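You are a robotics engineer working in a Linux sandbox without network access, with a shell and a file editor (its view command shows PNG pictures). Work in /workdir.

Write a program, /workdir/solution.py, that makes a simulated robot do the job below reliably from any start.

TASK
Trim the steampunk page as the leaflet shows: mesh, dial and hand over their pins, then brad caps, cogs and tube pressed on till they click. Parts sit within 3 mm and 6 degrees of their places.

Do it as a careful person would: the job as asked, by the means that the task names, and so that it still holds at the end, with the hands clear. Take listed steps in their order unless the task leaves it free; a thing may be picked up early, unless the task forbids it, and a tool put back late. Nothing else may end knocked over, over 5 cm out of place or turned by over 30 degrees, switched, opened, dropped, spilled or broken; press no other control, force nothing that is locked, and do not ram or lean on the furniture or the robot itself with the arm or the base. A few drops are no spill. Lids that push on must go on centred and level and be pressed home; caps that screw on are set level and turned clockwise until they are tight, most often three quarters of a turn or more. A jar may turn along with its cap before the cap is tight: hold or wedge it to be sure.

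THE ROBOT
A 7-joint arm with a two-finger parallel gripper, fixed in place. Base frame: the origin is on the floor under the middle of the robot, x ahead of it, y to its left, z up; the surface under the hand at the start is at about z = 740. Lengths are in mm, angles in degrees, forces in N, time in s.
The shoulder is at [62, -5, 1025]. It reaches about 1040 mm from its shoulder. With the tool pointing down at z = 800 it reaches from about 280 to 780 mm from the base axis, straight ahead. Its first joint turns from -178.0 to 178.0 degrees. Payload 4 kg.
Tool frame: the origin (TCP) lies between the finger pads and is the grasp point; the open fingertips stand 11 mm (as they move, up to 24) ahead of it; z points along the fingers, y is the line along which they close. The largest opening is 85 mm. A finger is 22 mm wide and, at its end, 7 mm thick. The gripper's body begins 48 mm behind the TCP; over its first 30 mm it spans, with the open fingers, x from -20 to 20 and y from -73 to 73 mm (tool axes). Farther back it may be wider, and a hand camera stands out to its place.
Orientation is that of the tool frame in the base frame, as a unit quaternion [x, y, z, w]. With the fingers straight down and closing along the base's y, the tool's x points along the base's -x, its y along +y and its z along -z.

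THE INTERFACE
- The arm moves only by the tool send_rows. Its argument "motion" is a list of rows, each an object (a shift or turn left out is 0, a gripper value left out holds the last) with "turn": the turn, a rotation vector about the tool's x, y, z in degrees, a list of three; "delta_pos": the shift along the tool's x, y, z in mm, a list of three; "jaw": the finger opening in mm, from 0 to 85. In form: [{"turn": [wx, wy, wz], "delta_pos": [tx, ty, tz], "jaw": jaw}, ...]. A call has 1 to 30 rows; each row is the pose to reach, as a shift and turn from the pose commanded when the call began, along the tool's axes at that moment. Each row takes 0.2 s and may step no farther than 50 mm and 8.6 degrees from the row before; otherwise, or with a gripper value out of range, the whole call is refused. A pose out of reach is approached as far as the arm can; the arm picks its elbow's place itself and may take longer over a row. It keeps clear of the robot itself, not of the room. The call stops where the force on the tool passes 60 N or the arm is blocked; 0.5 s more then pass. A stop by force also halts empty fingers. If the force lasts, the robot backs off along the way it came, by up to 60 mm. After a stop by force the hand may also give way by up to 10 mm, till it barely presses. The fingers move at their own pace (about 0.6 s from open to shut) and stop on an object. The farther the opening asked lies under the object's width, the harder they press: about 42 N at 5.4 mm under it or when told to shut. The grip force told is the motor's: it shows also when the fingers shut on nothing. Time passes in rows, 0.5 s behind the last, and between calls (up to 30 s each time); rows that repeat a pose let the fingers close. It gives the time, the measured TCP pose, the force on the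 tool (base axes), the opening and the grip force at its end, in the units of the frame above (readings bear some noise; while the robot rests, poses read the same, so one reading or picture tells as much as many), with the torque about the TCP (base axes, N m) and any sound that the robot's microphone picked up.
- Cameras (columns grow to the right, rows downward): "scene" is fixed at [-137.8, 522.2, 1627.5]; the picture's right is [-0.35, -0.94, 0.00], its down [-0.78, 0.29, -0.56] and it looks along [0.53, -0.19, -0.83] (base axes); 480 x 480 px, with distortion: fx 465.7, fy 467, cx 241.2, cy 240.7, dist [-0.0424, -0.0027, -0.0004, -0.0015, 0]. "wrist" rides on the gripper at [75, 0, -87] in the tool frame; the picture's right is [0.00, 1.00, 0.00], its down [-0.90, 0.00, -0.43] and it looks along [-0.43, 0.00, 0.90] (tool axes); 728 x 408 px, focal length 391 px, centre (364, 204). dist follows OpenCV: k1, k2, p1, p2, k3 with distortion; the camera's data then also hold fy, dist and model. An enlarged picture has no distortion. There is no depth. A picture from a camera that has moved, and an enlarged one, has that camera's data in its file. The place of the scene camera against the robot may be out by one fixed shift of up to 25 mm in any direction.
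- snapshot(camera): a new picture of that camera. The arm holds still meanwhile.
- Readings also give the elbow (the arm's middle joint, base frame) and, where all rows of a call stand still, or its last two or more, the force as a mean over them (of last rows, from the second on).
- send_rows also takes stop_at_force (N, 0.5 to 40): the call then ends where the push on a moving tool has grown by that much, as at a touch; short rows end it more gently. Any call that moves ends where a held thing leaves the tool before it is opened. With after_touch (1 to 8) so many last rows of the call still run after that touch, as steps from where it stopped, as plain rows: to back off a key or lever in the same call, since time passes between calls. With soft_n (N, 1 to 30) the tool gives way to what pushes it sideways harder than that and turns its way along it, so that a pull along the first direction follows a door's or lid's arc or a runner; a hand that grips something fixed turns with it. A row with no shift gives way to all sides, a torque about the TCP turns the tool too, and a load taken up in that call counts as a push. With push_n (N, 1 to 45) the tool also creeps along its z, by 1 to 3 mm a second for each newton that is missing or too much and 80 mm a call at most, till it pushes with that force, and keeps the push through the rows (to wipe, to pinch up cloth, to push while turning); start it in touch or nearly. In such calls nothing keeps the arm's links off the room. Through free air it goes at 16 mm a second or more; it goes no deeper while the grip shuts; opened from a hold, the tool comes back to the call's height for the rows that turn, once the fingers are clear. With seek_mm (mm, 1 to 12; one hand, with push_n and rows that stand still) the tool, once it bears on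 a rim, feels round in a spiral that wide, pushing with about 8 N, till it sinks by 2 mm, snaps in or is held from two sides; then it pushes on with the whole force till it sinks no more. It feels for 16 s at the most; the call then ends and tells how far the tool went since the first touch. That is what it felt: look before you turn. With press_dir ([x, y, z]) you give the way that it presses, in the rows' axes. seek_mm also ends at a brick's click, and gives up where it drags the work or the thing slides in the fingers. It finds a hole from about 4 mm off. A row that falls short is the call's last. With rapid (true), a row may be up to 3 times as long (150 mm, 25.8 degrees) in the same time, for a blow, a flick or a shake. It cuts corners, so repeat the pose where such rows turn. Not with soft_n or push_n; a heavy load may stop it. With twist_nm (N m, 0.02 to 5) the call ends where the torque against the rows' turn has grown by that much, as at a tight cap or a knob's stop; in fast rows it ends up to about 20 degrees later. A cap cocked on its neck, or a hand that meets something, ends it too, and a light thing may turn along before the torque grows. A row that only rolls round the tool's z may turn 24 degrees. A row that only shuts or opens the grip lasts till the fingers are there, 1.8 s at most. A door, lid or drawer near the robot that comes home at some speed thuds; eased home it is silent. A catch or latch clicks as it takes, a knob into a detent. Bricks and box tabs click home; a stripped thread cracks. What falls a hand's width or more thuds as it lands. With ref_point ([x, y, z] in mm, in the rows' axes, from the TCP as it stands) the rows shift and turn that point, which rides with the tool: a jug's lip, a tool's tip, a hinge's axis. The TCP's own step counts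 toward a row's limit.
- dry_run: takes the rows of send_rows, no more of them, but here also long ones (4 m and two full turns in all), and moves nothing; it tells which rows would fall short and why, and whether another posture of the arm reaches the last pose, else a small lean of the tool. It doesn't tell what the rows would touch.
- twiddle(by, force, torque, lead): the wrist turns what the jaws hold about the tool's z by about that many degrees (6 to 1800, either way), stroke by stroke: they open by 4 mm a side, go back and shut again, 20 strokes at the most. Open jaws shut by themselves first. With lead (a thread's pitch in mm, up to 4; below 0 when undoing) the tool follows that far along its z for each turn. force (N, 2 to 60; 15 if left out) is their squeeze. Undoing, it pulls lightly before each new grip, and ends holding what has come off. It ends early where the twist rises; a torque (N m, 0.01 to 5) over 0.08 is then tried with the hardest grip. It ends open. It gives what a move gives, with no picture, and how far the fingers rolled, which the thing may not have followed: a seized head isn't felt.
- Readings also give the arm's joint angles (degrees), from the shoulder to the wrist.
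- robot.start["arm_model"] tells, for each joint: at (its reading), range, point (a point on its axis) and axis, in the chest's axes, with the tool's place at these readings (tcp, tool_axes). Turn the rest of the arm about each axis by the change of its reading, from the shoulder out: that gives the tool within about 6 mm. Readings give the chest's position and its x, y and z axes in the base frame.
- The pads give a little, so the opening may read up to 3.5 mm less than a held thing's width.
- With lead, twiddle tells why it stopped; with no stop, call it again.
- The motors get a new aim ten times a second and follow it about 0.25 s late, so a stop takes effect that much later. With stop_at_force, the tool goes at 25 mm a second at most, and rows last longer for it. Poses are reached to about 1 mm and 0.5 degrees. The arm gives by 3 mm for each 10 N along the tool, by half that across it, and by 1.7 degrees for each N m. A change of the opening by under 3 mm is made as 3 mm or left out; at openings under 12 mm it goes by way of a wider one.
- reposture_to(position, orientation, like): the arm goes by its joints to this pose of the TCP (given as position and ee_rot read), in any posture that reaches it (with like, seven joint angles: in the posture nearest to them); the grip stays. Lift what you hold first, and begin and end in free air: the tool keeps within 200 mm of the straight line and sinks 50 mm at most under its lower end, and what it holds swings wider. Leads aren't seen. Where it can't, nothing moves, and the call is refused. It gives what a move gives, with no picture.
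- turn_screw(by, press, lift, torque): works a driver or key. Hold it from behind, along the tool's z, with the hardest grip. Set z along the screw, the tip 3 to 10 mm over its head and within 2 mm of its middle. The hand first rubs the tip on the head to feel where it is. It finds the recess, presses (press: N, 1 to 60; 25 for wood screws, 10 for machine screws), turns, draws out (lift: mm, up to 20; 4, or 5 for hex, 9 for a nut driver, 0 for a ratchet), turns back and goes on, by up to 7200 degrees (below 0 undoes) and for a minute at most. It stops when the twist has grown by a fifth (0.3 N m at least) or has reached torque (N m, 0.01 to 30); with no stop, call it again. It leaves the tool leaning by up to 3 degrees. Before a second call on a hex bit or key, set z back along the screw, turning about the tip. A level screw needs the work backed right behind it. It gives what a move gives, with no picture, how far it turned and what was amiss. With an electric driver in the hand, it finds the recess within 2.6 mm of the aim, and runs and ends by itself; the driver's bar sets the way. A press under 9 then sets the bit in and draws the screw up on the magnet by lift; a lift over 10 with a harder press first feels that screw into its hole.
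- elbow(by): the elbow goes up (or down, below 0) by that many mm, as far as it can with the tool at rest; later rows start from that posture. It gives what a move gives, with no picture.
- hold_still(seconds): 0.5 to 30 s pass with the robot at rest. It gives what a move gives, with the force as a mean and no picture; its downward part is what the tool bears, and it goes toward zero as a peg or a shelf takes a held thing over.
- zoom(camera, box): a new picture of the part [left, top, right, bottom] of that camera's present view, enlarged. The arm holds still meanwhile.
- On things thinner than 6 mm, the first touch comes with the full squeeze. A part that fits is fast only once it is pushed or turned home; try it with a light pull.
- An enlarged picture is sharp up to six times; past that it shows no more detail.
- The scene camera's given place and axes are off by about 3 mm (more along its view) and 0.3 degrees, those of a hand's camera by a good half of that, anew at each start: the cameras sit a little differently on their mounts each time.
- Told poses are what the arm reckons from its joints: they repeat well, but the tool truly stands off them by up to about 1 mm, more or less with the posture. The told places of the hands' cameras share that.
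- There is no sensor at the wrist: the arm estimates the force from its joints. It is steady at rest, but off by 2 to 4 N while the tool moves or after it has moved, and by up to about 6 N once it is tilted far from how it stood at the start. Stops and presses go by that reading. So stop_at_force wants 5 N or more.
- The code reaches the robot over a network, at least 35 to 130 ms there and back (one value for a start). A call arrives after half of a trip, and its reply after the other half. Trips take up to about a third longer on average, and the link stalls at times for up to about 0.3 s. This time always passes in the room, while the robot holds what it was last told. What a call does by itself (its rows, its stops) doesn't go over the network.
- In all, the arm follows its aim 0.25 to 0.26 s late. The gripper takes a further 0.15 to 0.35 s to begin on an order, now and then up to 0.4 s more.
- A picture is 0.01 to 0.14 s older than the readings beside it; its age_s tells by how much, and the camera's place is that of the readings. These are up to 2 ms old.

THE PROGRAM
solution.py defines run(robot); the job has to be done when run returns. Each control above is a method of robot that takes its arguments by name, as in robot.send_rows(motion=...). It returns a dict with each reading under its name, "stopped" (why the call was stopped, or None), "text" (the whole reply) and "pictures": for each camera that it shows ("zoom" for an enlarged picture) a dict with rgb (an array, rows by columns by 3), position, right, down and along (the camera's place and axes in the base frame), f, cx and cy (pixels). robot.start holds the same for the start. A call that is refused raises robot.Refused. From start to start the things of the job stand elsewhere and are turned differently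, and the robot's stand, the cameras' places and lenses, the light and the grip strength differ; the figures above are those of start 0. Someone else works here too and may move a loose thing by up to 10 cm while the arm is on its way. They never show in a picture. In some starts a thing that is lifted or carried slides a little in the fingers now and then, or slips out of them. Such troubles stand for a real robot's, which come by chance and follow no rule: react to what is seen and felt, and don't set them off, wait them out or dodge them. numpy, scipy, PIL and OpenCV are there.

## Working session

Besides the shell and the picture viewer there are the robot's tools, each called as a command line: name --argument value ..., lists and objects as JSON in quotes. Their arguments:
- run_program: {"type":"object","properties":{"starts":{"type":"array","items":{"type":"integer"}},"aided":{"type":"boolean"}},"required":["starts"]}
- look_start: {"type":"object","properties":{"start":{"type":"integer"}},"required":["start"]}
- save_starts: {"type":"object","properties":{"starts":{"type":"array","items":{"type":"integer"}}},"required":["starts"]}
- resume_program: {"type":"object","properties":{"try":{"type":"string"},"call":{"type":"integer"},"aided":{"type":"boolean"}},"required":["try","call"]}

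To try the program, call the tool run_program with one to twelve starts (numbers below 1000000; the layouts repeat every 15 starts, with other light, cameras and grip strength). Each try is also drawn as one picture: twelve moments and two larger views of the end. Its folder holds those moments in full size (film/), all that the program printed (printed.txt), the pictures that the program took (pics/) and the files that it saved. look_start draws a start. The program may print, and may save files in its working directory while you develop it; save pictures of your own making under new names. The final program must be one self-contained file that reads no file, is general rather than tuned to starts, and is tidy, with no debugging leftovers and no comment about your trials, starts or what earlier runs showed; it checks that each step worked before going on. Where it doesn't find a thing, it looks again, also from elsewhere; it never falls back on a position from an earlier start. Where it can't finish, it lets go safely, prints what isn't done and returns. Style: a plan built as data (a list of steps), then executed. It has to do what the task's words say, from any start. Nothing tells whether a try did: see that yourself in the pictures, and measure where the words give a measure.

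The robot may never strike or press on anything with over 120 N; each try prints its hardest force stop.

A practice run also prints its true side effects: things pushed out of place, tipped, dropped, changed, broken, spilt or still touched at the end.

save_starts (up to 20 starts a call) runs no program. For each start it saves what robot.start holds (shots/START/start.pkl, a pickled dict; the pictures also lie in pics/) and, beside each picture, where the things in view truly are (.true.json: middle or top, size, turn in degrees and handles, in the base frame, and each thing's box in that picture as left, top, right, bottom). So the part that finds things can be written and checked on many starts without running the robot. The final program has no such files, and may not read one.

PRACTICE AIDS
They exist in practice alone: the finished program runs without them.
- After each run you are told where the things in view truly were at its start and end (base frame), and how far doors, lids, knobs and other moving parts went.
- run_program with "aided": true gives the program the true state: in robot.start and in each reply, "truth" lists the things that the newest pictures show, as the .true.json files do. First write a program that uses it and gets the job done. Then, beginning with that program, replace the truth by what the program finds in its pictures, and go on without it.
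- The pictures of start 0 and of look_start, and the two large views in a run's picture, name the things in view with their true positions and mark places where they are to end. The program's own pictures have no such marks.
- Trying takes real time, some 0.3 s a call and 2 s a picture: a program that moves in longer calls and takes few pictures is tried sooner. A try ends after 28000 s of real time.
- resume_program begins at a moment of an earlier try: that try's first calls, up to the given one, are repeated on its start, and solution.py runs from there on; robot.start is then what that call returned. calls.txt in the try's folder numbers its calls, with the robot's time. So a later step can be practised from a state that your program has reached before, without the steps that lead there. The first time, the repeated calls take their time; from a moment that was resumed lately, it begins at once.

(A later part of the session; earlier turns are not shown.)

```bash
cd /workdir && ls && ls shots | tr '\n' ' ' && ls dev && cp final_v3.py solution.py && wc -l src/*.py
```

```text
__pycache__
build.py
dev
final_v1.py
final_v2.py
final_v3.py
pics
runs
shots
solution.py
src
src_bak_013
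src_bak_015
src_bak_020
src_bak_031
src_bak_044
src_bak_047
start0
0 1 10 11 12 13 14 15 2 20 26 3 4 41 5 6 7 8 9 arm0.py
ba.py
base.py
cal.pkl
calls.py
collect.py
exp1.py
gauge0.pkl
head.py
hooks.py
keep.pkl
kin.py
lib.py
lib2.py
main.py
mem.py
mkres.py
models.py
mon.py
mont.py
page3.pkl
press.pkl
q1.py
q2.py
q3.py
res.py
res_0.pkl
res_1.pkl
res_cap_hand_tube.pkl
res_mesh_dial_large_middle_small.pkl
rows.txt
slide_t.py
t1.py
t10.py
t11.py
t12.py
t13.py
t14.py
t15.py
t2.py
t3.py
t4.py
t5.py
t6.py
t7.py
t8.py
t9.py
things.pkl
top_t.py
tr.py
u1.py
u2.py
u3.py
u4.py
u5.py
u6.py
u7.py
v1.pkl
v1.py
v1_016_start39.pkl
v2.py
v3.py
v4.py
v5.py
v6.py
vis.py
x1.py
x2.py
x3.py
x4.py
x5.py
x6.py
x7.py
  134 src/a_geo.py
  294 src/b_vis.py
  190 src/c_models.py
   75 src/d_kin.py
  126 src/e_arm.py
  250 src/f_g_ground.py
  122 src/f_h_grip.py
  243 src/g_job.py
  368 src/h_fit.py
 1802 total
```

```bash
cd /workdir && cat src/c_models.py && cat dev/top_t.py
```

```text
# ---------------------------------------------------------------- the kit

def page_shape():
    s = Shape(1.5).line(box(187, 251), 0, -1)
    s.radius = 125
    for centre, angle, nx, ny in (((-53.5, 97.45), -4, 6, 4), ((-8.5, -19.5), 7, 5, 4), ((-18.5, -100.5), -3, 7, 4)):
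        s.line(spin(box(9 * nx + 1.6, 9 * ny + 1.6), angle, centre), 0, 1)
        for i in range(nx):
            for j in range(ny):
                s.line(spin(box(7.4, 7.4, (9 * i - 4.5 * (nx - 1), 9 * j - 4.5 * (ny - 1))), angle, centre), 0, -1)
    for centre, teeth, tip, root in (((50, -70), 18, 26, 22.6), ((16.4, -36.4), 13, 19, 15.6), ((44.7, -16.6), 9, 13, 10.5)):
        s.line(gear(teeth, tip, root) + centre, 0, 1)
    for centre, teeth, tip, root in (((6.5, 107.5), 10, 14, 11.3), ((74.5, 20.5), 10, 13, 10.5),
                                     ((-71.5, -46.5), 12, 16, 12.8)):
        for side in (-1, 1):
            s.line(gear(teeth, tip + 0.3 * side, root + 0.3 * side, -0.26, 0.3 * side) + centre, 0, side)
    return s


def knob(s, foot, top):
    profile = [(6.8, foot), (6.8, top - 2.6), (4, top - .75), (0, top)]
    return s.lathe(profile, [(6.8, foot + .25), (6.9, top - 4.65), (6.65, top - 2.45)])


def cog_shape(teeth, tip, root, spokes=0, inner=0, outer=0, width=0):
    return knob(Shape(0.8).plate([gear(teeth, tip, root)] + windows(spokes, inner, outer, width), 0, 3), 3, 14).fill()


def cap_shape():
    return knob(Shape(0.6).line(circle(2.2), 0).line(circle(4), 11.25), 0, 12).fill().paint('grey', 8, 11, 4)


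def hand_shape():
    arrow = np.array([(5, -2.2), (16, -1.25), (16, -3.65), (24.1, 0), (16, 3.65), (16, 1.25), (5, 2.2)])
    s = Shape(0.6).plate([arrow], 0, 2)
    return s.lathe([(6.2, 0), (6.2, 7.5), (5.7, 8)], [(6.2, 0), (6.2, 7.5), (2.55, 8)], 2.5).fill().paint('red', 0, 4)


def dial_shape():
    s = Shape(1.0).lathe([(27.5, 0), (27.5, 7), (26.5, 7.7)], [(27.5, 0), (27.5, 7)], 2.5)
    s.line(circle(24.6), 7.7, -1).line(circle(2.5), 7.7, 1).line(circle(23.05), 7.7, 1).line(circle(22.65), 7.7, -1)
    for k in range(12):
        s.line(spin(box(8.45, 1.3, (18.6, 0)), 30 * k), 7.7, 1)
    return s.plate([circle(5.9, (0, 36)), circle(2.6, (0, 36))], 0, 4.5).plate([box(4, 4, (0, 28.8))], 0, 4.5).fill()


def mesh_shape():
    holes = [box(6.6, 6.6, (9 * i, 9 * j), 1.6) for i in range(-2, 3) for j in range(-4, 5)]
    s = Shape(2.0).plate([box(47.4, 83.5)] + holes, 0, 2.4).fill()
    border = [(x, y) for x in np.linspace(-20, 20, 12) for y in (-40.5, 40.5)]
    border += [(x, y) for x in (-22.5, 22.5) for y in range(-35, 36, 10)]
    s.colour, s.spots = 'tan', at_height(border, 2.4)
    return s


def tube_shape():
    half = [(6.5, 21.6), (6.8, 21.6), (6.8, 28.5), (6.3, 29)]
    s = Shape(0.8).lathe([(r, -z) for r, z in half[::-1]] + half, [(6.55, -28.75), (6.8, -21.6), (6.8, 21.6), (6.55, 28.75)])
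    return s.fill().paint('teal', -21, 21)


def spins(step, stop=360):
    return [pose(turn('z', a)) for a in np.arange(0, stop - 1e-6, step)]


@dataclass
class Pinch:
    """A way to take a part: its width there, frames on it, tool poses in each frame and how poor each hold is."""
    width: float
    frames: np.ndarray
    holds: np.ndarray
    costs: np.ndarray


def pinch_across(width, frames, contact, length):
    """The fingers close along x of each frame, on points of contact that stand for that length."""
    tip, centre = fingertip(width), contact.mean(0)
    across = np.array([[0, 1, 0], [1, 0, 0], [0, 0, -1.]])
    holds, costs = [], []
    sides, depths = (0, -3.5, 3.5, -7, 7, -10, 10, -11.3, 11.3), np.arange(-2, 9.1, 0.7)
    for pitch in range(0, 360, 10):
        R = turn('x', pitch) @ across
        for side, depth in itertools.product(sides, depths):
            x, _, z = ((contact - centre) @ frames[0][:3, :3] @ R + (side, 0, -depth)).T
            covered = length * np.clip(np.minimum(11 - np.abs(x), -z) / 2.5, 0, 1).mean()
            if covered > 1.2:
                holds.append(pose(R, -R @ (side, 0, tip - depth)))
                costs.append(4 / covered + 0.03 * abs(side))
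    return Pinch(width, np.array([pose(F[:3, :3], centre) for F in frames]), np.array(holds), np.array(costs))


def barrel(width, z0, z1):
    return pinch_across(width, spins(10), np.c_[np.zeros((16, 2)), np.linspace(z0, z1, 16)], z1 - z0)


def faces(width, radius, z, length):
    disc = np.vstack([polar(r * radius, np.arange(0, 360, 30)) for r in (0.6, 0.9)])
    return pinch_across(width, [pose(turn('y', 90)), pose(turn('y', -90))], at_height(disc, z), length)


def edges(width, pitches=(0, 20, -20, 30, -30), depths=(0.6, 1.8, 2.9)):
    """A thin plate by its long edges. With no room under it, only the corners of tilted pads catch it."""
    holds, costs = [], []
    for yaw, y, pitch, depth in itertools.product((90, 270), range(-33, 34, 11), pitches, depths):
        if pitch or depth > 1:
            R = down(yaw, pitch)
            holds.append(pose(R, (0, y, -depth) - R @ (-11 * np.sign(R[2, 0].round(3)), 0, fingertip(width))))
            costs.append(2.5 + abs(y) / 50 - depth / 2)
    return Pinch(width, np.array([pose()]), np.array(holds), np.array(costs))


@dataclass(eq=False)
class Kind:
    name: str
    shape: Shape
    count: int
    period: float  # the turn about z after which it looks the same; 0 if it is round
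    lean: float  # how far it can tilt where it rests on an edge
    sign: tuple  # what gives it away in a survey: which map, over what radius, how full
    pinches: list
    twins: list = (np.eye(4),)  # poses in which it looks nearly the same
    tumbled: list = ()  # other ways in which it can lie
    topples: list = ((20, 0.5),)  # tilts at which it may be let go, and their costs
    lies: bool = False  # its z axis is level when it rests
    squeeze: float = 6.0  # how far under its width the fingers are told to close
    thin: bool = False  # the fingertips have to touch what it lies on

    def __post_init__(self):
        self.same = spins(self.period or 10)
        if self.lies:
            self.same += [pose(turn('x', 180)) @ S for S in self.same]
        self.rest = turn('y', 90) if self.lies else np.eye(3)
        self.points = self.shape.marks[:, :3]
        self.field = max(60, 2.3 * self.shape.radius + 20)

    def attitudes(self, rest, lean, slack=1.9):
        """The ways it may lie like that, tilted by up to lean, so close together that its rim moves by slack."""
        step = min(15, math.degrees(slack / self.shape.radius))
        full = self.period if abs(rest[2, 2]) > 0.5 else 180 if self.lies else 360
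        yaws = np.linspace(0, full, max(1, math.ceil(full / step)), endpoint=False)
        grid = np.arange(-(lean // (1.8 * step)), lean // (1.8 * step) + 1) * 1.8 * step
        tilts = [(a, b, 0) for a in grid for b in grid if math.hypot(a, b) <= lean + 1]
        return [R @ turn('z', yaw) @ rest for R in Rot.from_rotvec(tilts, degrees=True).as_matrix() for yaw in yaws]

    def nearest(self, T, like):
        """Of the poses in which it looks as at T, the one that is turned least from like."""
        T = max((T @ S for S in self.same), key=lambda U: np.trace(U[:3, :3].T @ like[:3, :3]))
        return T if self.period else pose(swing(like[:3, 2], T[:3, 2]) @ like[:3, :3], T[:3, 3])

    def upright(self, R):
        """The nearest attitude in which it rests on a flat top."""
        axis = unit(R[:, 2] * (1, 1, 0)) if self.lies else np.array([0, 0, 1.])
        return swing(R[:, 2], axis) @ R


def make_kinds():
    side, over = turn('x', 90), turn('x', 180)
    steps = [shift(x, y) for x in (-9, 0, 9) for y in (-9, 0, 9)]
    return {k.name: k for k in (
        Kind('mesh', mesh_shape(), 1, 180, 24, ('busy', 26, 0.85), [edges(50)], steps, squeeze=4.5, thin=True),
        Kind('dial', dial_shape(), 1, 360, 24, ('busy', 26, 0.6), [barrel(55, 0.3, 7)], spins(30)),
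        Kind('large cog', cog_shape(18, 27, 23.55, 6, 8, 19.65, 3.3), 1, 60, 30, ('busy', 26, 0.75),
             [barrel(13.6, 3, 11.3)], spins(20, 60)),
        Kind('middle cog', cog_shape(13, 20, 16.55, 5, 8, 13.6, 2.6), 1, 360, 42, ('busy', 19, 0.75),
             [barrel(13.6, 3, 11.3)], spins(360 / 13)),
        Kind('tube', tube_shape(), 1, 0, 28, ('teal', 22, 0.2),
             [barrel(13, -20, 20), faces(58, 6.3, 0, 7)], lies=True),
        Kind('small cog', cog_shape(9, 14, 11.25).paint('dark', 0, 3), 1, 40, 55, ('dark', 11, 0.4),
             [barrel(13.6, 3, 11.3)]),
        Kind('hand', hand_shape(), 1, 360, 45, ('red', 12, 0.12), [barrel(12.4, 0.3, 7.5), faces(8, 6, 4, 12)],
             tumbled=[side @ turn('z', -9), side.T @ turn('z', 9), over],
             topples=[(20, 0.4), (35, 0.8), (46, 1.4), (90, 3), (115, 3.5)]),
        Kind('cap', cap_shape(), 3, 0, 45, ('grey', 6, 0.3), [barrel(13.6, 0.3, 9.3)],
             tumbled=[side, over], topples=[(20, 0.4), (33, 0.9), (90, 3), (115, 3.5)]))}


@dataclass(eq=False)
class Thing:
    kind: Kind
    T: np.ndarray
    placed: bool = False
    clicked: bool = False
    tried: tuple = ()  # tool poses from which taking it failed
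    pushed: tuple = ()  # places from which it has been pushed

    @property
    def middle(self):
        return apply(self.T, self.kind.shape.middle)


exec(open('/workdir/dev/lib2.py').read())
import builtins
def print(*a,**k): pass
f=Fitter(Fake(50)); f.page=pose(turn('z',-45),(378,484,753)); f.leaflet=[(-330,240),(330,240)]
k=f.kinds['hand']
if 'barrel' in sys.argv: k.pinches=k.pinches[:1]
for name,R in zip(('side+','side-','over'),k.tumbled):
  for yaw in range(0,360,60):
    Rw=turn('z',yaw)@R; T=pose(Rw,apply(f.page,(200,30,BOARD))-np.r_[0,0,(k.points@Rw[2]).min()])
    t=Thing(k,T); f.things=[t]; g=f.ground(t); t0=time.time()
    d=choose_grip(t,[(f.seat(HAND)@S,0,3.5) for S in k.same],g,f.kin,9)
    s=choose_grip(t,f.spare_seats(t),g,f.kin,9)
    def tell(s):
        if not s: return None
        p=[p for p in k.pinches if p.width==s.width][0]
        c=min((norm(F@p.holds-s.hold,axis=(1,2)).min(),p.costs[norm(F@p.holds-s.hold,axis=(1,2)).argmin()]) for F in p.frames)[1]
        return 'w %.0f open %.0f holdcost %.1f lean %.0f->%.0f tilt %.0f up %s close %s room %.1f %.1f'%(s.width,s.opening,c,slant(-(T@s.hold)[:3,2]),slant(-(s.seat@s.hold)[:3,2]),slant(s.seat[:3,2]),s.seat[2,:3].round(1),s.hold[:3,1].round(1),g.clearance(T@s.hold,hand_points(s.width,s.opening)),g.clearance(s.seat@s.hold,hand_points(s.width,s.width+6)))
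    builtins.print(name,yaw,'direct',tell(d),'| spare',tell(s),'%.1fs'%(time.time()-t0))
```

```bash
cd /workdir && cat src/h_fit.py
```

```text
# ---------------------------------------------------------------- fitting the parts

@dataclass(eq=False)
class Place:
    part: str
    at: tuple  # on the page
    yaw: float
    entry: float  # how far over its place the part clears its pins or clips
    click: bool = True
    play: float = 4  # by how many degrees it may be askew when it has been put on


MESH = Place('mesh', (-50, 35, 0), 0, 10.2, click=False)
HAND = Place('hand', (40, 62, 8), 30, 16, click=False, play=40)
PLAN = [('attach', MESH),
        ('attach', Place('dial', (40, 62, 0), 0, 24, click=False)),
        ('attach', HAND),
        ('point', HAND),
        ('attach', Place('cap', (40, 62, 16), 0, 8)),
        ('attach', MESH),  # only looked at, if it still lies right
        ('attach', Place('cap', (-50, 71, 2.4), 0, 7.8)),
        ('attach', Place('cap', (-50, -1, 2.4), 0, 7.8)),
        ('attach', Place('large cog', (50, -70, 2), 0, 8.2)),
        ('attach', Place('middle cog', (16.4, -36.4, 2), 0, 8.2)),
        ('attach', Place('small cog', (44.7, -16.6, 2), 0, 8.2)),
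        ('attach', Place('tube', (-46, -88, 11.2), 0, 7)),
        ('point', HAND)]  # it turns freely on its pin, so the pressing may have stirred it
SHOVE = 22  # how far a part is pushed at a time


class Fitter(Bench):
    """Takes parts up, puts them on the page and presses them home."""

    def __init__(self, robot):
        super().__init__(robot)
        self.fitted = {}  # the part that has been put on at each place

    def seat(self, place, page=None):
        return (self.page if page is None else page) @ pose(turn('z', place.yaw) @ self.kinds[place.part].rest, place.at)

    def take(self, thing, grip):
        """Picks the thing up; it is looked at once more from just above."""
        arm, kind = self.arm, thing.kind
        thing.tried += (thing.T @ grip.hold,)
        self.travel(self.above(thing.T @ grip.hold @ shift(z=-12)), 85)
        view = arm.snap(thing.middle, kind.field)
        T = fit(kind.shape, [view], thing.T, 1.6, spread=(0.6, 0.6, 0.2, 0.3, 0.3, 1))
        print('   pre %.2f' % agreement(kind.shape, [view], T), offset(thing.T, T).round(1))  #DEV
        if agreement(kind.shape, [view], T) < 0.3:
            raise Trouble('it has moved')
        thing.T = kind.nearest(T, thing.T)
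        at = thing.T @ grip.hold
        arm.jaws(grip.opening)
        if arm.creep([at @ shift(z=-12), at @ shift(z=-5), at]):
            if arm.misses(at, 2.5):
                raise Trouble('the fingers met something')
            arm.line(shift(z=0.3) @ arm.aim)
        arm.jaws(grip.width - kind.squeeze)
        print('   gripped', offset(at, arm.T).round(1), arm.width, arm.reply['grasp_force'], arm.reply['contact_force'])  #DEV
        if not arm.gripping() or abs(arm.width - grip.width + 0.5) > 3:
            raise Trouble('the fingers missed it')
        inside = inv(arm.T) @ thing.T
        inside[1, 3] = inv(grip.hold)[1, 3]
        self.carry(thing, inside)
        arm.line(shift(z=8) @ arm.aim, 3)
        self.rise()
        self.mind_load()
        thing.tried = thing.pushed = ()

    def carry(self, thing, inside):
        """Notes that the thing is in the fingers at that pose of the tool frame."""
        self.held, self.inside, self.load = thing, inside, apply(inside, thing.kind.points)

    def gauge(self):
        """Sees how the held thing sits in the fingers."""
        arm, kind = self.arm, self.held.kind
        before = arm.T @ self.inside
        score, T = locate_held(kind, arm.snap(apply(before, kind.shape.middle), 0.9 * kind.field), before)
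        print('   gauge %.2f' % score, ((inv(arm.T) @ T)[:3, 3] - self.inside[:3, 3]).round(1), offset(before, T)[3:].round(1))  #DEV
        if score < 0.3:
            raise Trouble('it sits badly in the fingers')
        self.carry(self.held, inv(arm.T) @ T)

    def sight_page(self):
        """The page's pose as the hand camera sees it from here."""
        view = self.arm.snap()
        for thing in self.things:
            view.hide(apply(self.arm.T @ self.inside if thing is self.held else thing.T, thing.kind.points))
        return fit(self.artwork, [view], self.page, 2.5, spread=(1.5, 1.5, 0.3, 0.02, 0.02, 0.2))

    def let_go(self):
        """Opens the fingers a little and draws them away."""
        arm = self.arm
        arm.jaws(arm.width + 7)
        if self.held:
            self.held.T = arm.T @ self.inside
        self.held, self.load = None, np.zeros((0, 3))
        arm.line(arm.aim @ shift(z=-12), 5)
        self.rise()

    def put_on(self, place, grip):
        """Lowers the held part over its pins or into its clips and lets it go."""
        arm, kind = self.arm, self.held.kind
        hover = shift(z=place.entry + 12) @ grip.seat @ inv(self.inside)
        self.travel(self.above(hover))
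        for _ in range(4):
            arm.creep([hover, hover])
            self.mind_load()
            self.gauge()
            home = kind.nearest(self.seat(place, self.sight_page()), arm.T @ self.inside) @ inv(self.inside)
            hover = shift(z=place.entry + 8) @ home
            short = np.clip(0.5 - self.ground().clearance(home, hand_points(arm.width), -1), -0.3, 4.5)
            arm.line(hover, 5)
            self.mind_load()
            arm.creep([shift(z=place.entry + 2) @ home, shift(z=short) @ home])
            self.mind_load()
            left = arm.T[2, 3] - home[2, 3]
            print('   down', (arm.T[:3, 3] - home[:3, 3]).round(1), arm.reply['contact_force'])  #DEV
            if left < max(3.5, place.entry - 5, short + 1.5):
                return self.let_go()
            arm.line(hover, 5)
        raise Trouble('it did not go onto its place')

    def spare_seats(self, thing):
        """Ways to set the thing down on a bare spot of the board, each with its cost."""
        kind, ground = thing.kind, self.ground(thing)
        disc = np.vstack([at_height(circle(r), 0) for r in np.arange(2, kind.shape.radius + 28, 4)])
        spots = [self.page @ shift(x, y, BOARD) for x in range(-280, 281, 10) for y in range(-110, 111, 10) if abs(x) > 130]
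        spots = np.array([T for T in spots if 420 < norm(T[:2, 3]) < 680])
        rough = np.abs(ground.clearance(spots, disc)) + np.abs(ground.clearance(spots @ shift(x=0.1), disc, 2))
        spot = spots[np.argmin(200 * rough + norm(spots[:, :3, 3] - thing.middle, axis=1)), :3, 3]
        ways = [(kind.rest, 0)] + [(turn('z', -side) @ turn('x', tilt) @ turn('z', side) @ kind.rest, cost)
                                   for tilt, cost in kind.topples for side in range(0, 360, 20)
                                   if tilt < max(50, slant(thing.T[:3, 2]) - 35)]
        if norm(spot - thing.middle) > 25:
            ways.append((thing.T[:3, :3], 3.5))
        seats = []
        for (R, cost), yaw in itertools.product(ways, range(0, 360, 90)):
            R = turn('z', yaw + bearing(spot)) @ R
            foot = np.r_[(R @ kind.shape.middle)[:2], (kind.points @ R[2]).min()]
            seats.append((pose(R, spot - foot), cost, 2.0))
        return seats

    def put_aside(self, seat):
        """Sets the held part down on the board."""
        arm = self.arm
        self.travel(self.above(seat @ inv(self.inside)))
        with contextlib.suppress(Trouble):
            self.gauge()
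        rest = shift(z=self.page[2, 3] + BOARD - apply(arm.aim, self.load)[:, 2].min()) @ arm.aim
        arm.creep([shift(z=8) @ rest, rest])
        self.mind_load()
        self.let_go()

    def make_safe(self):
        """After a mishap: leaves the fingers empty and in free air."""
        with contextlib.suppress(Trouble):
            if self.held:
                self.held.T = self.arm.T @ self.inside
                seats = self.spare_seats(self.held)
                self.put_aside(max((s[0] for s in seats), key=lambda T: np.trace(T[:3, :3].T @ self.held.T[:3, :3])))
        if self.arm.gripping() or self.held:
            self.let_go()
        self.rise()

    def shoves(self, thing):
        """Yields ways to push the thing towards more room with the fingertips: cost, opening, tool poses."""
        kind, points, full, ground = thing.kind, hand_points(0), self.ground(), self.ground(thing)
        body, outward = apply(thing.T, kind.points), bearing(thing.middle)
        for angle in range(0, 360, 15):
            way, across = np.r_[polar(1, angle), 0], np.r_[polar(1, angle + 90), 0]
            moved = shift(*SHOVE * way) @ thing.T
            if ground.clearance(moved, kind.points, -1) < -2:
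                continue
            crowding = sum(np.clip(-ground.clearance(moved, kind.points, margin), 0, 10) for margin in (4, 8, 12, 16))
            for side, lean, yaw in itertools.product((0, -0.3, 0.3), range(0, 41, 5), (0, 180)):
                R = turn('z', outward) @ turn('y', -lean) @ down(yaw)
                at = pose(R, thing.middle + side * np.ptp(body @ across) * across - fingertip(0) * R[:, 2])
                at = shift(z=body[:, 2].min() + 1.5 - apply(at, points)[:, 2].min()) @ at
                path = np.array([shift(*s * way) @ at for s in range(-70, 30, 2)])
                free = np.flatnonzero(full.clearance(path[:36], points, 2) > 0.5)
                path = path[free.max(initial=0):][:SHOVE // 2 + 3]
                if len(free) and ground.clearance(path, points).min() > 0.5 and self.kin.within(path).all():
                    yield crowding / 10 + abs(norm(moved[:2, 3]) - 550) / 15 + lean / 30 + abs(side), 0, path

    def shove(self, thing):
        """Pushes a part that cannot be gripped where it lies."""
        arm = self.arm
        rounds = [slides(thing.T, self.ground(thing), twice) for twice in (False, True)]
        for options in rounds if thing.kind.thin else [self.shoves(thing)]:
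            for _, jaw, path in sorted(options, key=lambda option: option[0]):
                start, end = path[0], path[-1]
                if any(norm(start[:3, 3] - place) < 5 for place in thing.pushed):
                    continue
                joints = [self.kin.posture(T) for T in (self.above(start), start, end)]
                if all(q is not None for q in joints) and np.abs(joints[2] - joints[1]).max() < 2.5:
                    print('   shove', round(_, 2), jaw, slant(-start[:3, 2]).round(), apply(inv(self.page), [apply(T, (0, 0, 24)) for T in (start, end)]).round(1).tolist(), offset(start, end)[5].round())  #DEV
                    self.travel(self.above(start), jaw)
                    thing.pushed += (start[:3, 3],)
                    if not arm.creep([shift(z=8) @ start, start]):
                        arm.follow([*path, end], stop_at_force=9)
                        thing.T = arm.T @ inv(path[1]) @ thing.T
                    print('   shoved', offset(end, arm.T).round(1), arm.reply['contact_force'])  #DEV
                    arm.line(shift(*path[-2][:3, 3] - end[:3, 3]) @ arm.aim)
                    return self.rise()
        raise Trouble('there is no way to take it')

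    def fetch(self, place):
        """Gets a part for the place into the fingers; one that lies awkwardly is first moved to
        somewhere better. Returns the part and the grip, which is None if it lies on its place."""
        kind, seat = self.kinds[place.part], self.seat(place)
        for _ in range(5):
            thing = self.find(kind)
            off = offset(seat, kind.nearest(thing.T, seat))
            if norm(off[:3]) < 1.8 and norm(off[3:]) < 3.5:
                return thing, None
            seats = [(seat @ S, norm(offset(thing.T, seat @ S)[3:]) / 900 * kind.thin, 3.5) for S in kind.same]
            ground = self.ground(thing)
            grip = choose_grip(thing, seats, ground, self.kin, 5)
            spare = None if grip else choose_grip(thing, self.spare_seats(thing), ground, self.kin, 9)
            if spare:
                self.take(thing, spare)
                self.put_aside(spare.seat)
            elif grip := grip or choose_grip(thing, seats, ground, self.kin, 9):
                self.take(thing, grip)
                return thing, grip
            else:
                self.shove(thing)
        raise Trouble('there is no way to take it')

    def upright_tool(self, tip, yaw):
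        """The easier of the two upright tool poses with the fingertips there, closing across yaw."""
        poses = [pose(down(yaw + half), np.add(tip, (0, 0, fingertip(0)))) for half in (0, 180)]
        costs = [np.inf if q is None else self.kin.strain(q) for q in map(self.kin.posture, poses)]
        return poses[np.argmin([cost + norm(offset(self.arm.T, T)[3:]) / 180 for cost, T in zip(costs, poses)])]

    def press(self, place):
        """Presses on the part with the shut fingertips, harder and harder, until it clicks."""
        arm, seat, tip = self.arm, self.seat(place), (0, 0, fingertip(0))
        top = apply(seat, self.kinds[place.part].points)[:, 2].max()
        at = self.upright_tool((*seat[:2, 3], top), bearing(self.page[:3, 0]))
        self.travel(self.above(at), 0)
        arm.creep([shift(z=8) @ at, shift(z=-3) @ at])
        print('   touch', (arm.T[:3, 3] - at[:3, 3]).round(1), arm.reply['contact_force'])  #DEV
        touched, across = apply(arm.T, tip), np.zeros(3)
        for force in (10, 17, 24, 31, 38, 45, 45, 51):
            if arm.clicks > 0:
                break
            arm.push(force, across)
            across = (0.6 * (touched - apply(arm.T, tip)) + 0.1 * np.array(arm.reply['contact_force'])) * (1, 1, 0)
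            print('   push', force, (apply(arm.T, tip) - touched).round(1), arm.reply['contact_force'])  #DEV
        arm.push(2)
        print('   eased', (apply(arm.T, tip) - touched).round(1), arm.reply['contact_force'])  #DEV
        arm.line(shift(z=10) @ arm.aim, 4)
        self.rise()

    def covering(self, place):
        """The parts that have been put on top of the one at the place."""
        return [thing for other, thing in self.fitted.items()
                if other.at[2] > place.at[2] + 1 and math.dist(other.at[:2], place.at[:2]) < 40]

    def check(self, place, mm, degrees):
        """By how many degrees the part is askew; infinity if it is not on its place within mm.
        If it seems out by more than these limits, it is looked at from more sides."""
        thing, seat, views = self.fitted[place], self.seat(place), []
        kind = thing.kind
        for more in self.close_ups(apply(seat, kind.shape.middle), max(100, kind.field)):
            views += more
            page = fit(self.artwork, views, self.page, 1.6, spread=(1, 1, 0.3, 0.02, 0.02, 0.1))
            for other, view in itertools.product(self.covering(place), more):
                view.hide(apply(other.T, other.kind.points))
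            seat = self.seat(place, page)
            score, thing.T = locate_seated(kind, views, seat)
            off, turned = thing.T[:3, 3] - seat[:3, 3], offset(seat, thing.T)[3:]
            print('   check %.2f' % score, off.round(1), turned.round(1), offset(self.page, page)[:3].round(1), np.round(sorted(merit(kind.shape, views, thing.T @ S) for S in kind.twins)[-2:], 2))  #DEV
            there = score > 0.4 and max(norm(off[:2]), abs(off[2]) - 0.7) < mm and norm(turned[:2]) < 9
            askew = turned[2] if there else np.inf
            if abs(askew) < degrees:
                break
        return askew

    def attach(self, place):
        """Does what is still to be done to fit a part at the place, and checks it."""
        if place not in self.fitted:
            thing, grip = self.fetch(place)
            self.arm.clicks = 0
            if grip:
                self.put_on(place, grip)
            self.fitted[place], thing.placed, thing.clicked = thing, True, self.arm.clicks > 0
        thing = self.fitted[place]
        if not thing.clicked and abs(self.check(place, 2.2, place.play)) > place.play:
            thing.placed = False
            del self.fitted[place]
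            raise Trouble('it does not sit right')
        if place.click and not thing.clicked:
            self.arm.clicks = 0
            self.press(place)
            thing.clicked = self.arm.clicks > 0
            if not thing.clicked:
                raise Trouble('it did not click home')
        self.duds = []
        if not any(self.on_page(t) for t in self.things if not t.placed):
            self.glances[1:] = [self.glance()]

    def point(self, place):
        """Turns the watch hand to its angle: the fingers close round its arrowhead, just short of
        gripping it, so this also works under its cap."""
        arm, seat, lead = self.arm, self.seat(place), 0
        for play in (3, 3, 3.5, 3.5, 4, 4.5):
            askew = self.check(place, 3, play) if place in self.fitted else np.inf
            if abs(askew) < play:
                return
            if askew == np.inf:
                if not self.covering(place):
                    self.attach(place)
                continue
            lead -= 1.5 * np.sign(askew)  # makes up for the slack between the fingers
            yaw = bearing(seat[:3, 0]) + askew - np.clip(askew, -25, 25) + lead
            at = self.upright_tool((*(self.fitted[place].T[:2, 3] + polar(20, yaw)), seat[2, 3] + 0.3), yaw)
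            self.travel(self.above(at), 34)
            arm.creep([shift(z=8) @ at, at, at])
            print('   pointing', lead, offset(at, arm.T).round(1), arm.reply['contact_force'])  #DEV
            if not arm.misses(at, 2):
                arm.jaws(7.8)
                print('   shut', arm.width, arm.reply['grasp_force'], offset(at, arm.T).round(1), arm.reply['contact_force'])  #DEV
                if arm.gripping():
                    arm.jaws(14)
            arm.line(shift(z=10) @ arm.aim, 2)
            self.rise()
        raise Trouble('it does not point right')

    def insist(self, action, place):
        """Does a step of the plan, and after a mishap starts it again from how things then lie."""
        for tries_left in reversed(range(7)):
            try:
                return getattr(self, action)(place)
            except (Trouble, self.robot.Refused) as trouble:
                print('TROUBLE', trouble)  #DEV
                self.make_safe()
                if not tries_left:
                    raise Trouble(f'{place.part}: {trouble}') from trouble

    def wind_up(self):
        """Checks all that was fitted and takes the hand away. Returns the places that are done."""
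        done = []
        with contextlib.suppress(Trouble, self.robot.Refused):
            if self.page is not None:
                self.make_safe()
                for place, thing in self.fitted.items():
                    if thing.clicked == place.click and abs(self.check(place, 3, 6)) < 6:
                        done.append(place)
                self.glance()
        return done


def run(robot):
    fitter = Fitter(robot)
    try:
        fitter.find_page()
        for action, place in PLAN:
            print('==', action, place.part, fitter.arm.reply['t'], round(time.process_time()))  #DEV
            fitter.insist(action, place)
    except (Trouble, robot.Refused) as trouble:
        print('Stopped:', trouble)
    print('== final', fitter.arm.reply['t'], round(time.process_time()))  #DEV
    done = fitter.wind_up()
    left = [place.part for place in dict.fromkeys(place for _, place in PLAN) if place not in done]
    print('Not done: ' + ', '.join(left) if left else 'The page is trimmed.')
```

```bash
cd /workdir && cat src/f_h_grip.py src/e_arm.py && cat dev/x7.py dev/res.py build.py
```

```text
# ---------------------------------------------------------------- choosing a grip

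STEEPEST = 62  # how far the hand may lean, in degrees


@dataclass
class Grip:
    hold: np.ndarray  # the tool's pose in the part's frame
    width: float
    opening: float
    seat: np.ndarray


def lean_cost(cosines, weight):
    lean = np.degrees(np.arccos(np.clip(cosines, -1, 1)))
    return np.where(lean < STEEPEST, weight * (lean / 30) ** 2, np.inf)


def fouling_cost(kind, width, hold):
    """The cost of the fingers coming near those pieces of the part that they are not to touch."""
    x, y, z = np.moveaxis(np.float32(kind.points - hold[:, None, :3, 3]) @ np.float32(hold[:, :3, :3]), -1, 0)
    gap = np.where(np.abs(y) > width / 2 + 0.8, np.maximum(z - fingertip(width), np.abs(x) - 11.5), 9).min(1)
    return np.where(gap > 0.3, 0.4 * np.maximum(0, 1.3 - gap), np.inf)


def room_cost(ground, tools, width, opening, least):
    """The cost of the hand coming near anything at these poses and on its way in."""
    points = hand_points(width, opening)
    room = ground.clearance(tools, points)
    cost = np.where(room > least, np.where(least > 0, 0.4, 0.15) * np.maximum(0, 1.2 - room), np.inf)
    ok = np.isfinite(cost)
    for back in (5, 12):
        cost[ok] += np.where(ground.clearance(tools[ok] @ shift(z=-back), points) > 0, 0, np.inf)
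    cost[ok] += 0.7 * (ground.clearance(tools[ok], points, 3) < np.minimum(room[ok], 0) - 0.5)
    cost[ok] += 2.0 * (ground.clearance(tools[ok], BODY, 8) < 6)
    return cost


def choose_grip(thing, seats, ground, kin, limit):
    """The easiest grip by which the thing can be taken where it lies and set down at one of the
    seats, which are (pose, cost, drop allowed); None if none costs less than limit."""
    kind, best = thing.kind, None
    places, extra, drops = map(np.array, zip(*seats))
    downs, known = -places[:, 2, :3], {}

    def reach_cost(tool):
        key = tuple(np.round(np.r_[8 * tool[:3, :3].ravel(), tool[:3, 3] / 25]))
        if key not in known:
            q = kin.posture(tool)
            known[key] = np.inf if q is None or kin.solve(shift(z=55) @ tool, q) is None else 0.4 * kin.strain(q)
        return known[key]

    def taking_cost(hold):
        tools = thing.T @ hold
        again = sum(np.einsum('nij,ij->n', tools[:, :3, :3], T[:3, :3]) > 2.75 for T in thing.tried)
        reached = kin.within(tools) & kin.within(shift(z=55) @ tools)
        return np.where(reached, lean_cost(-tools[:, 2, 2], 0.4) + 0.8 * again, np.inf)

    def seating_costs(hold):
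        return lean_cost(hold[:, :3, 2] @ downs.T, 0.7) + extra

    for pinch in kind.pinches:
        cost = np.array([pinch.costs + taking_cost(F @ pinch.holds) for F in pinch.frames])
        bound = cost + np.array([seating_costs(F @ pinch.holds).min(1) for F in pinch.frames])
        for batch in np.array_split(np.argsort(bound, axis=None), math.ceil(bound.size / 400)):
            if bound.flat[batch[0]] >= limit:
                break
            hold = pinch.frames[batch // len(pinch.holds)] @ pinch.holds[batch % len(pinch.holds)]
            sofar = cost.flat[batch] + fouling_cost(kind, pinch.width, hold)
            hold, sofar = hold[sofar < limit], sofar[sofar < limit]
            tools, at_seat, openings = thing.T @ hold, seating_costs(hold), np.array([11, 6]) + pinch.width
            rooms = np.array([room_cost(ground, tools, pinch.width, o, -1.2 if kind.thin else 0.3) + 0.6 * k
                              for k, o in enumerate(openings)])
            sofar = sofar + rooms.min(0)
            for i in np.argsort(sofar + at_seat.min(1)):
                if sofar[i] + at_seat[i].min() >= limit:
                    break
                spent = sofar[i] + reach_cost(tools[i])
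                near = np.flatnonzero(spent + at_seat[i] < limit)
                room = room_cost(ground, places[near] @ hold[i], pinch.width, pinch.width + 6, -drops[near])
                totals = spent + at_seat[i, near] + room
                for j in np.argsort(totals)[:12]:
                    if totals[j] < limit:
                        total = totals[j] + reach_cost(places[near[j]] @ hold[i])
                        if total < limit:
                            best = Grip(hold[i], pinch.width, openings[rooms[:, i].argmin()], places[near[j]])
                            limit = total - 0.08
    print('   grip cost %.2f' % limit, best and (slant(-(thing.T @ best.hold)[:3, 2]).round(), slant(-(best.seat @ best.hold)[:3, 2]).round(), best.opening, apply(best.hold, (0, 0, fingertip(best.width))).round(1), ground.clearance(thing.T @ best.hold, hand_points(best.width)).round(1), ground.clearance(best.seat @ best.hold, hand_points(best.width)).round(1)))  #DEV
    return best


def slides(T, ground, twice):
    """Yields ways to push the mesh by an edge to where it can be pinched, or with twice to where a
    second push may do that: cost, opening and tool poses. Only when it lies flat can it be steered."""
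    half = np.array([25, 43, 0])
    plate, fingers, holds = skin(-half, half, 3), hand_points(50, 61), edges(50, (20, -20), (0.6,)).holds
    bends = (0,) if twice or slant(T[:3, 2]) > 3 else (0, 1, -1, 2, -2)
    for side, bend in itertools.product(range(0, 360, 90), bends):
        reach = half[side // 90 % 2]
        frame = pose(turn('z', bearing(T[:3, 0]) + side), T[:3, 3]) @ shift(x=-reach)
        step = frame @ pose(turn('z', bend), (3, 0, 0)) @ inv(frame)
        lying, moves = [ground.settle(T, plate)], [frame @ shift(x=-4), frame]
        while len(lying) < 55 - 8 * abs(bend) and ground.clearance(step @ lying[-1], plate, 0) > -1.4:
            lying.append(ground.settle(step @ lying[-1], plate))
            moves.append(step @ moves[-1])
        free, onward = np.array([ground.clearance(U @ holds, fingers, 2).max() > -0.8 for U in lying]), {}
        for jaw, off, about in itertools.product((34, 24, 12, 0), (0, -6, 6), (0, 180)):
            if jaw < 12 * (bool(off) + bool(bend)):
                continue
            path = np.array(moves) @ pose(down(about), (-11, off, fingertip(jaw)))
            lifts = np.maximum.accumulate(0.2 - ground.clearance(path, hand_points(jaw, jaw + 7)))[1:]
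            edge = at_height(spin(box(0, jaw + 4, (-reach, off)), side), 0)
            lowest = np.minimum.accumulate([apply(U, edge)[:, 2].min() for U in [T] + lying])[1:] - frame[2, 3]
            ends = np.flatnonzero(lifts < lowest + 0.8)[1:-1]
            for k in {*ends[3::6], *ends[-1:]} if twice else ends[free[ends - 1] & free[ends] & free[ends + 1]]:
                if k not in onward:
                    onward[k] = (min((way[0] for way in slides(lying[k], ground, False)), default=9) if twice
                                 else 0.3 * (6 - free[max(0, k - 2):k + 4].sum()))
                cost = onward[k] + (k + 3) / (6 + min(jaw, 24)) + abs(bend) / 2 + abs(off) / 40
                yield cost, jaw, shift(z=lifts[k]) @ path[:k + 2]


def fingertip(width):
    """How far the fingertips stand ahead of the TCP at this opening."""
    return math.sqrt(57.5 ** 2 - (width / 2 - 5.5) ** 2) - 33.4


def finger_boxes(width, wider=0.0):
    """Pad, backing and link of both fingers as (low, high) corners in the tool frame."""
    y, z = width / 2, fingertip(width)
    right = [((-11, y, z - 38), (11, y + 7.5 + wider, z)), ((-9, y, z - 45), (9, y + 14 + wider, z - 9)),
             ((-18, y + 2, z - 62), (18, y + 34, z - 36))]
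    return right + [((a[0], -b[1], a[2]), (b[0], -a[1], b[2])) for a, b in right]


BODY = np.vstack([skin(low, high, 20) for low, high in (
    ((-20, -73, -110), (20, 73, -48)), ((55, -16, -125), (105, 16, -80)), ((-62, -18, -130), (-30, 18, -85)),
    ((-48, -48, -300), (48, 48, -95)), ((40, -48, -175), (100, 48, -145)))])


def hand_points(width, opening=None):
    """Points on the hand, for fingers that move between the two openings."""
    boxes = finger_boxes(width, 0 if opening is None else (opening - width) / 2)
    points = np.vstack([skin(low, high, (3.7, 6, 18)[k % 3]) for k, (low, high) in enumerate(boxes)])
    keep = (points[:, 2] > fingertip(width) - 16) | (np.abs(points[:, 0]) > 17)
    return np.vstack([points[keep], BODY])


YIELD = 0.4  # mm that the arm gives for each newton
SPLAY = 0.00055  # it gives outwards too: by this share for each mm of reach


class Arm:
    """The robot's controls in terms of poses in the base frame."""

    def __init__(self, robot):
        self.robot, self.kin = robot, Kinematics(robot.start)
        self.clicks = 0  # snaps heard, less pops
        self.note(robot.start)
        self.lens = View(robot.start['pictures']['wrist'])
        self.camera = inv(self.T) @ self.lens.told
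        self.mount, self.wood = np.eye(4), self.lens.wood

    def note(self, reply, aim=None, settle=0.0):
        """Takes in a reply. Rows count from the commanded pose, so that is kept as aim."""
        self.reply = reply
        self.T = pose(Rot.from_quat(reply['ee_rot']).as_matrix(), reply['position'])
        self.q = np.radians(reply['joint angles'])
        self.width = reply['gripper_width']
        if aim is None or reply['stopped'] or self.misses(aim, 2.5):
            self.aim = self.T
        else:
            self.aim = aim @ nudge(settle * offset(aim, self.T))
        heard = str(reply.get('heard', ''))
        self.clicks += heard.count('snap') + heard.count('click') - heard.count('pop')
        if reply['stopped'] or heard: print('      !', (reply['stopped'] or '')[:60], heard, reply['contact_force'])  #DEV
        return reply['stopped']

    def follow(self, path, jaw=None, **options):
        """Goes through the poses. Returns why it stopped, or None."""
        for first in range(0, len(path), 30):
            steps = [offset(self.aim, T) for T in path[first:first + 30]]
            rows = [dict(delta_pos=x[:3].tolist(), turn=x[3:].tolist()) for x in steps]
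            if jaw is not None:
                rows = [dict(row, jaw=float(jaw)) for row in rows]
            last = path[first + len(rows) - 1]
            stopped = self.note(self.robot.send_rows(motion=rows, **options), last, 0.25 * (norm(steps[-1]) > 10))
            if stopped or self.misses(last, 15):
                return stopped
        return None

    def line(self, goal, step=40, jaw=None, **options):
        return self.follow(between(self.aim, goal, step) + [goal], jaw, **options)

    def creep(self, goals):
        """Goes to the goals in turn, slowly over the last stretch, and stops at a touch."""
        path = [T for A, B in zip([self.aim] + goals, goals) for T in between(A, B, 1 if B is goals[-1] else 4)]
        return self.follow(path, stop_at_force=7)

    def jaws(self, width):
        self.follow([self.aim] * 3, min(85, width))

    def push(self, force, side=(0, 0, 0)):
        """Bears straight down with that force; side is a shift across it."""
        way = -unit(np.r_[SPLAY * self.T[:2, 3], 1])
        self.follow([shift(*side) @ self.aim] * 6, push_n=min(force, 45), press_dir=(way @ self.aim[:3, :3]).tolist())
        if force > 45:
            self.follow([shift(*way * (force - 45) * YIELD) @ self.aim] * 4)

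    def gripping(self):
        return self.reply['grasp_force'] > 4 and self.width > 3

    def misses(self, goal, mm):
        x = offset(self.T, goal)
        return max(norm(x[:3]), norm(x[3:])) > mm

    def reposture(self, goal, q):
        try:
            self.note(self.robot.reposture_to(position=goal[:3, 3].tolist(), like=np.degrees(q).tolist(),
                                              orientation=Rot.from_matrix(goal[:3, :3]).as_quat().tolist()), goal)
        except self.robot.Refused as refusal:
            raise Trouble('the arm cannot get there') from refusal

    def cramped(self):
        """Whether the upper arm stands so steep and so far round that it nears the robot's own body."""
        return abs(self.q[0]) > math.radians(86) and self.q[1] < math.radians(36)

    def make_room(self):
        """Swings the elbow towards the front; the tool keeps its place."""
        with contextlib.suppress(Trouble):
            self.reposture(self.aim, self.q - np.sign(self.q[0]) * np.radians([20, 0, 25, 0, 0, 0, 0]))

    def snap(self, point=None, field=None):
        """A hand camera picture; with field, enlarged to that many mm of height round the point."""
        if field is None:
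            pic = self.robot.snapshot(camera='wrist')['pictures']['wrist']
        else:
            self.lens.T = self.T @ self.camera @ self.mount
            half = self.lens.size / 2 * np.clip(field * self.lens.scale(point) / self.lens.size[1], 1 / 6, 1)
            middle = np.clip(self.lens.project(point), half, self.lens.size - half)
            pic = self.robot.zoom(camera='wrist', box=np.r_[middle - half, middle + half].tolist())['pictures']['zoom']
        view = View(pic, self.mount, self.wood)
        view.tool, view.gap = self.T, self.width
        for low, high in finger_boxes(self.width):
            view.hide(apply(self.T, skin(np.subtract(low, 1), np.add(high, 1), 100)))
        return view


def run(robot):
    f = resumed(robot); arm = f.arm; f.find_page()
    def tr():
        t = true(robot, 'watch hand'); return np.round(t['centre'], 1), t.get('yaw'), t.get('tilt')
    take, aside, let_go = f.take, f.put_aside, f.let_go
    def take2(thing, grip):
        S = grip.seat
        print('TAKE', tr(), 'slant %.0f' % slant(thing.T[:3, 2]), 'width', grip.width, 'hold', grip.hold[:3, 3].round(1), grip.hold[:3, 2].round(2), grip.hold[:3, 1].round(2),
              'lean %.0f -> %.0f' % (slant(-(thing.T @ grip.hold)[:3, 2]), slant(-(S @ grip.hold)[:3, 2])), 'up in part', S[2, :3].round(2))
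        take(thing, grip)
    def let_go2():
        arm.snap(); print('  before', tr(), arm.reply['contact_force'], 'tool', arm.T[:3, 3].round(1))
        arm.jaws(arm.width + 7); arm.snap(); print('  opened', tr())
        f.held.T = arm.T @ f.inside
        f.held, f.load = None, np.zeros((0, 3))
        for k in range(3):
            arm.line(arm.aim @ shift(z=-4), 5); arm.snap(); print('  back', tr())
        f.rise()
    f.take, f.let_go = take2, let_go2
    try: f.fetch(HAND)
    except Trouble as e: print(e)
FIRST = {'arm_model': {'at': [94.66, 25.77, -17.08, 83.7, 7.75, 71.67, 67.44], 'range': [[-175.0, 175.0], [-126.0, 126.0], [-175.0, 175.0], [2.0, 145.0], [-175.0, 175.0], [-117.0, 117.0], [-175.0, 175.0]], 'point': [[60.0, 0.0, -128.4], [65.4, 0.4, 0.0], [64.3, 92.1, 189.5], [50.9, 181.1, 379.7], [-31.0, 361.6, 315.0], [-69.7, 454.4, 281.8], [-69.9, 454.4, 114.3]], 'axis': [[0.0, 0.0, 1.0], [-0.9967, -0.0812, 0.0], [0.0353, -0.4333, -0.9006], [-0.9312, -0.3413, 0.1277], [0.3644, -0.8766, 0.3142], [-0.9234, -0.3839, -0.0003], [-0.0001, -0.0004, 1.0]], 'slides': [False, False, False, False, False, False, False], 'tcp': [-69.9, 454.5, -27.7], 'tool_axes': [[-1.0, -0.0003, -0.0001], [-0.0003, 1.0, 0.0004], [0.0001, 0.0004, -1.0]]}, 'chest axes': [[1.0, 0.0, 0.0], [0.0, 1.0, 0.0], [0.0, 0.0, 1.0]], 'chest position': [-0.2, 0.0, 1024.8], 'ee_rot': [0.0, 1.0, 0.0, 0.0], 'position': [-69.9, 454.4, 997.1]}
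def resumed(robot):
    robot.start["pictures"] = robot.snapshot(camera="wrist")["pictures"]
    robot.start.setdefault('arm_model', FIRST['arm_model'])
    f = Fitter(robot); f.kin = f.arm.kin = Kinematics(FIRST)
    f.arm.mount, f.page = nudge(np.array([0.01, -0.31, -4.7, 0.1, 0.05, -0.1])), pose(Rot.from_euler('xyz', [0.07, -0.03, -44.95], degrees=True).as_matrix(), [342.94, 378.21, 753.01])
    return f
def true(robot, name):
    return [t for t in robot.last_truth if name in t['name']][0]
import glob,sys,re
src=''.join(open(f).read() for f in sorted(glob.glob('/workdir/src/*.py')))
if sys.argv[1:]==['final']:
    src=''.join(l for l in src.splitlines(True) if '#DEV' not in l).rstrip()+'\n'
else:
    src+=open('/workdir/dev/hooks.py').read()
    for f in sys.argv[1:]: src+='\n\n'+open(f'/workdir/dev/{f}.py').read()
open('/workdir/solution.py','w').write(src)
compile(src,'solution.py','exec')
```

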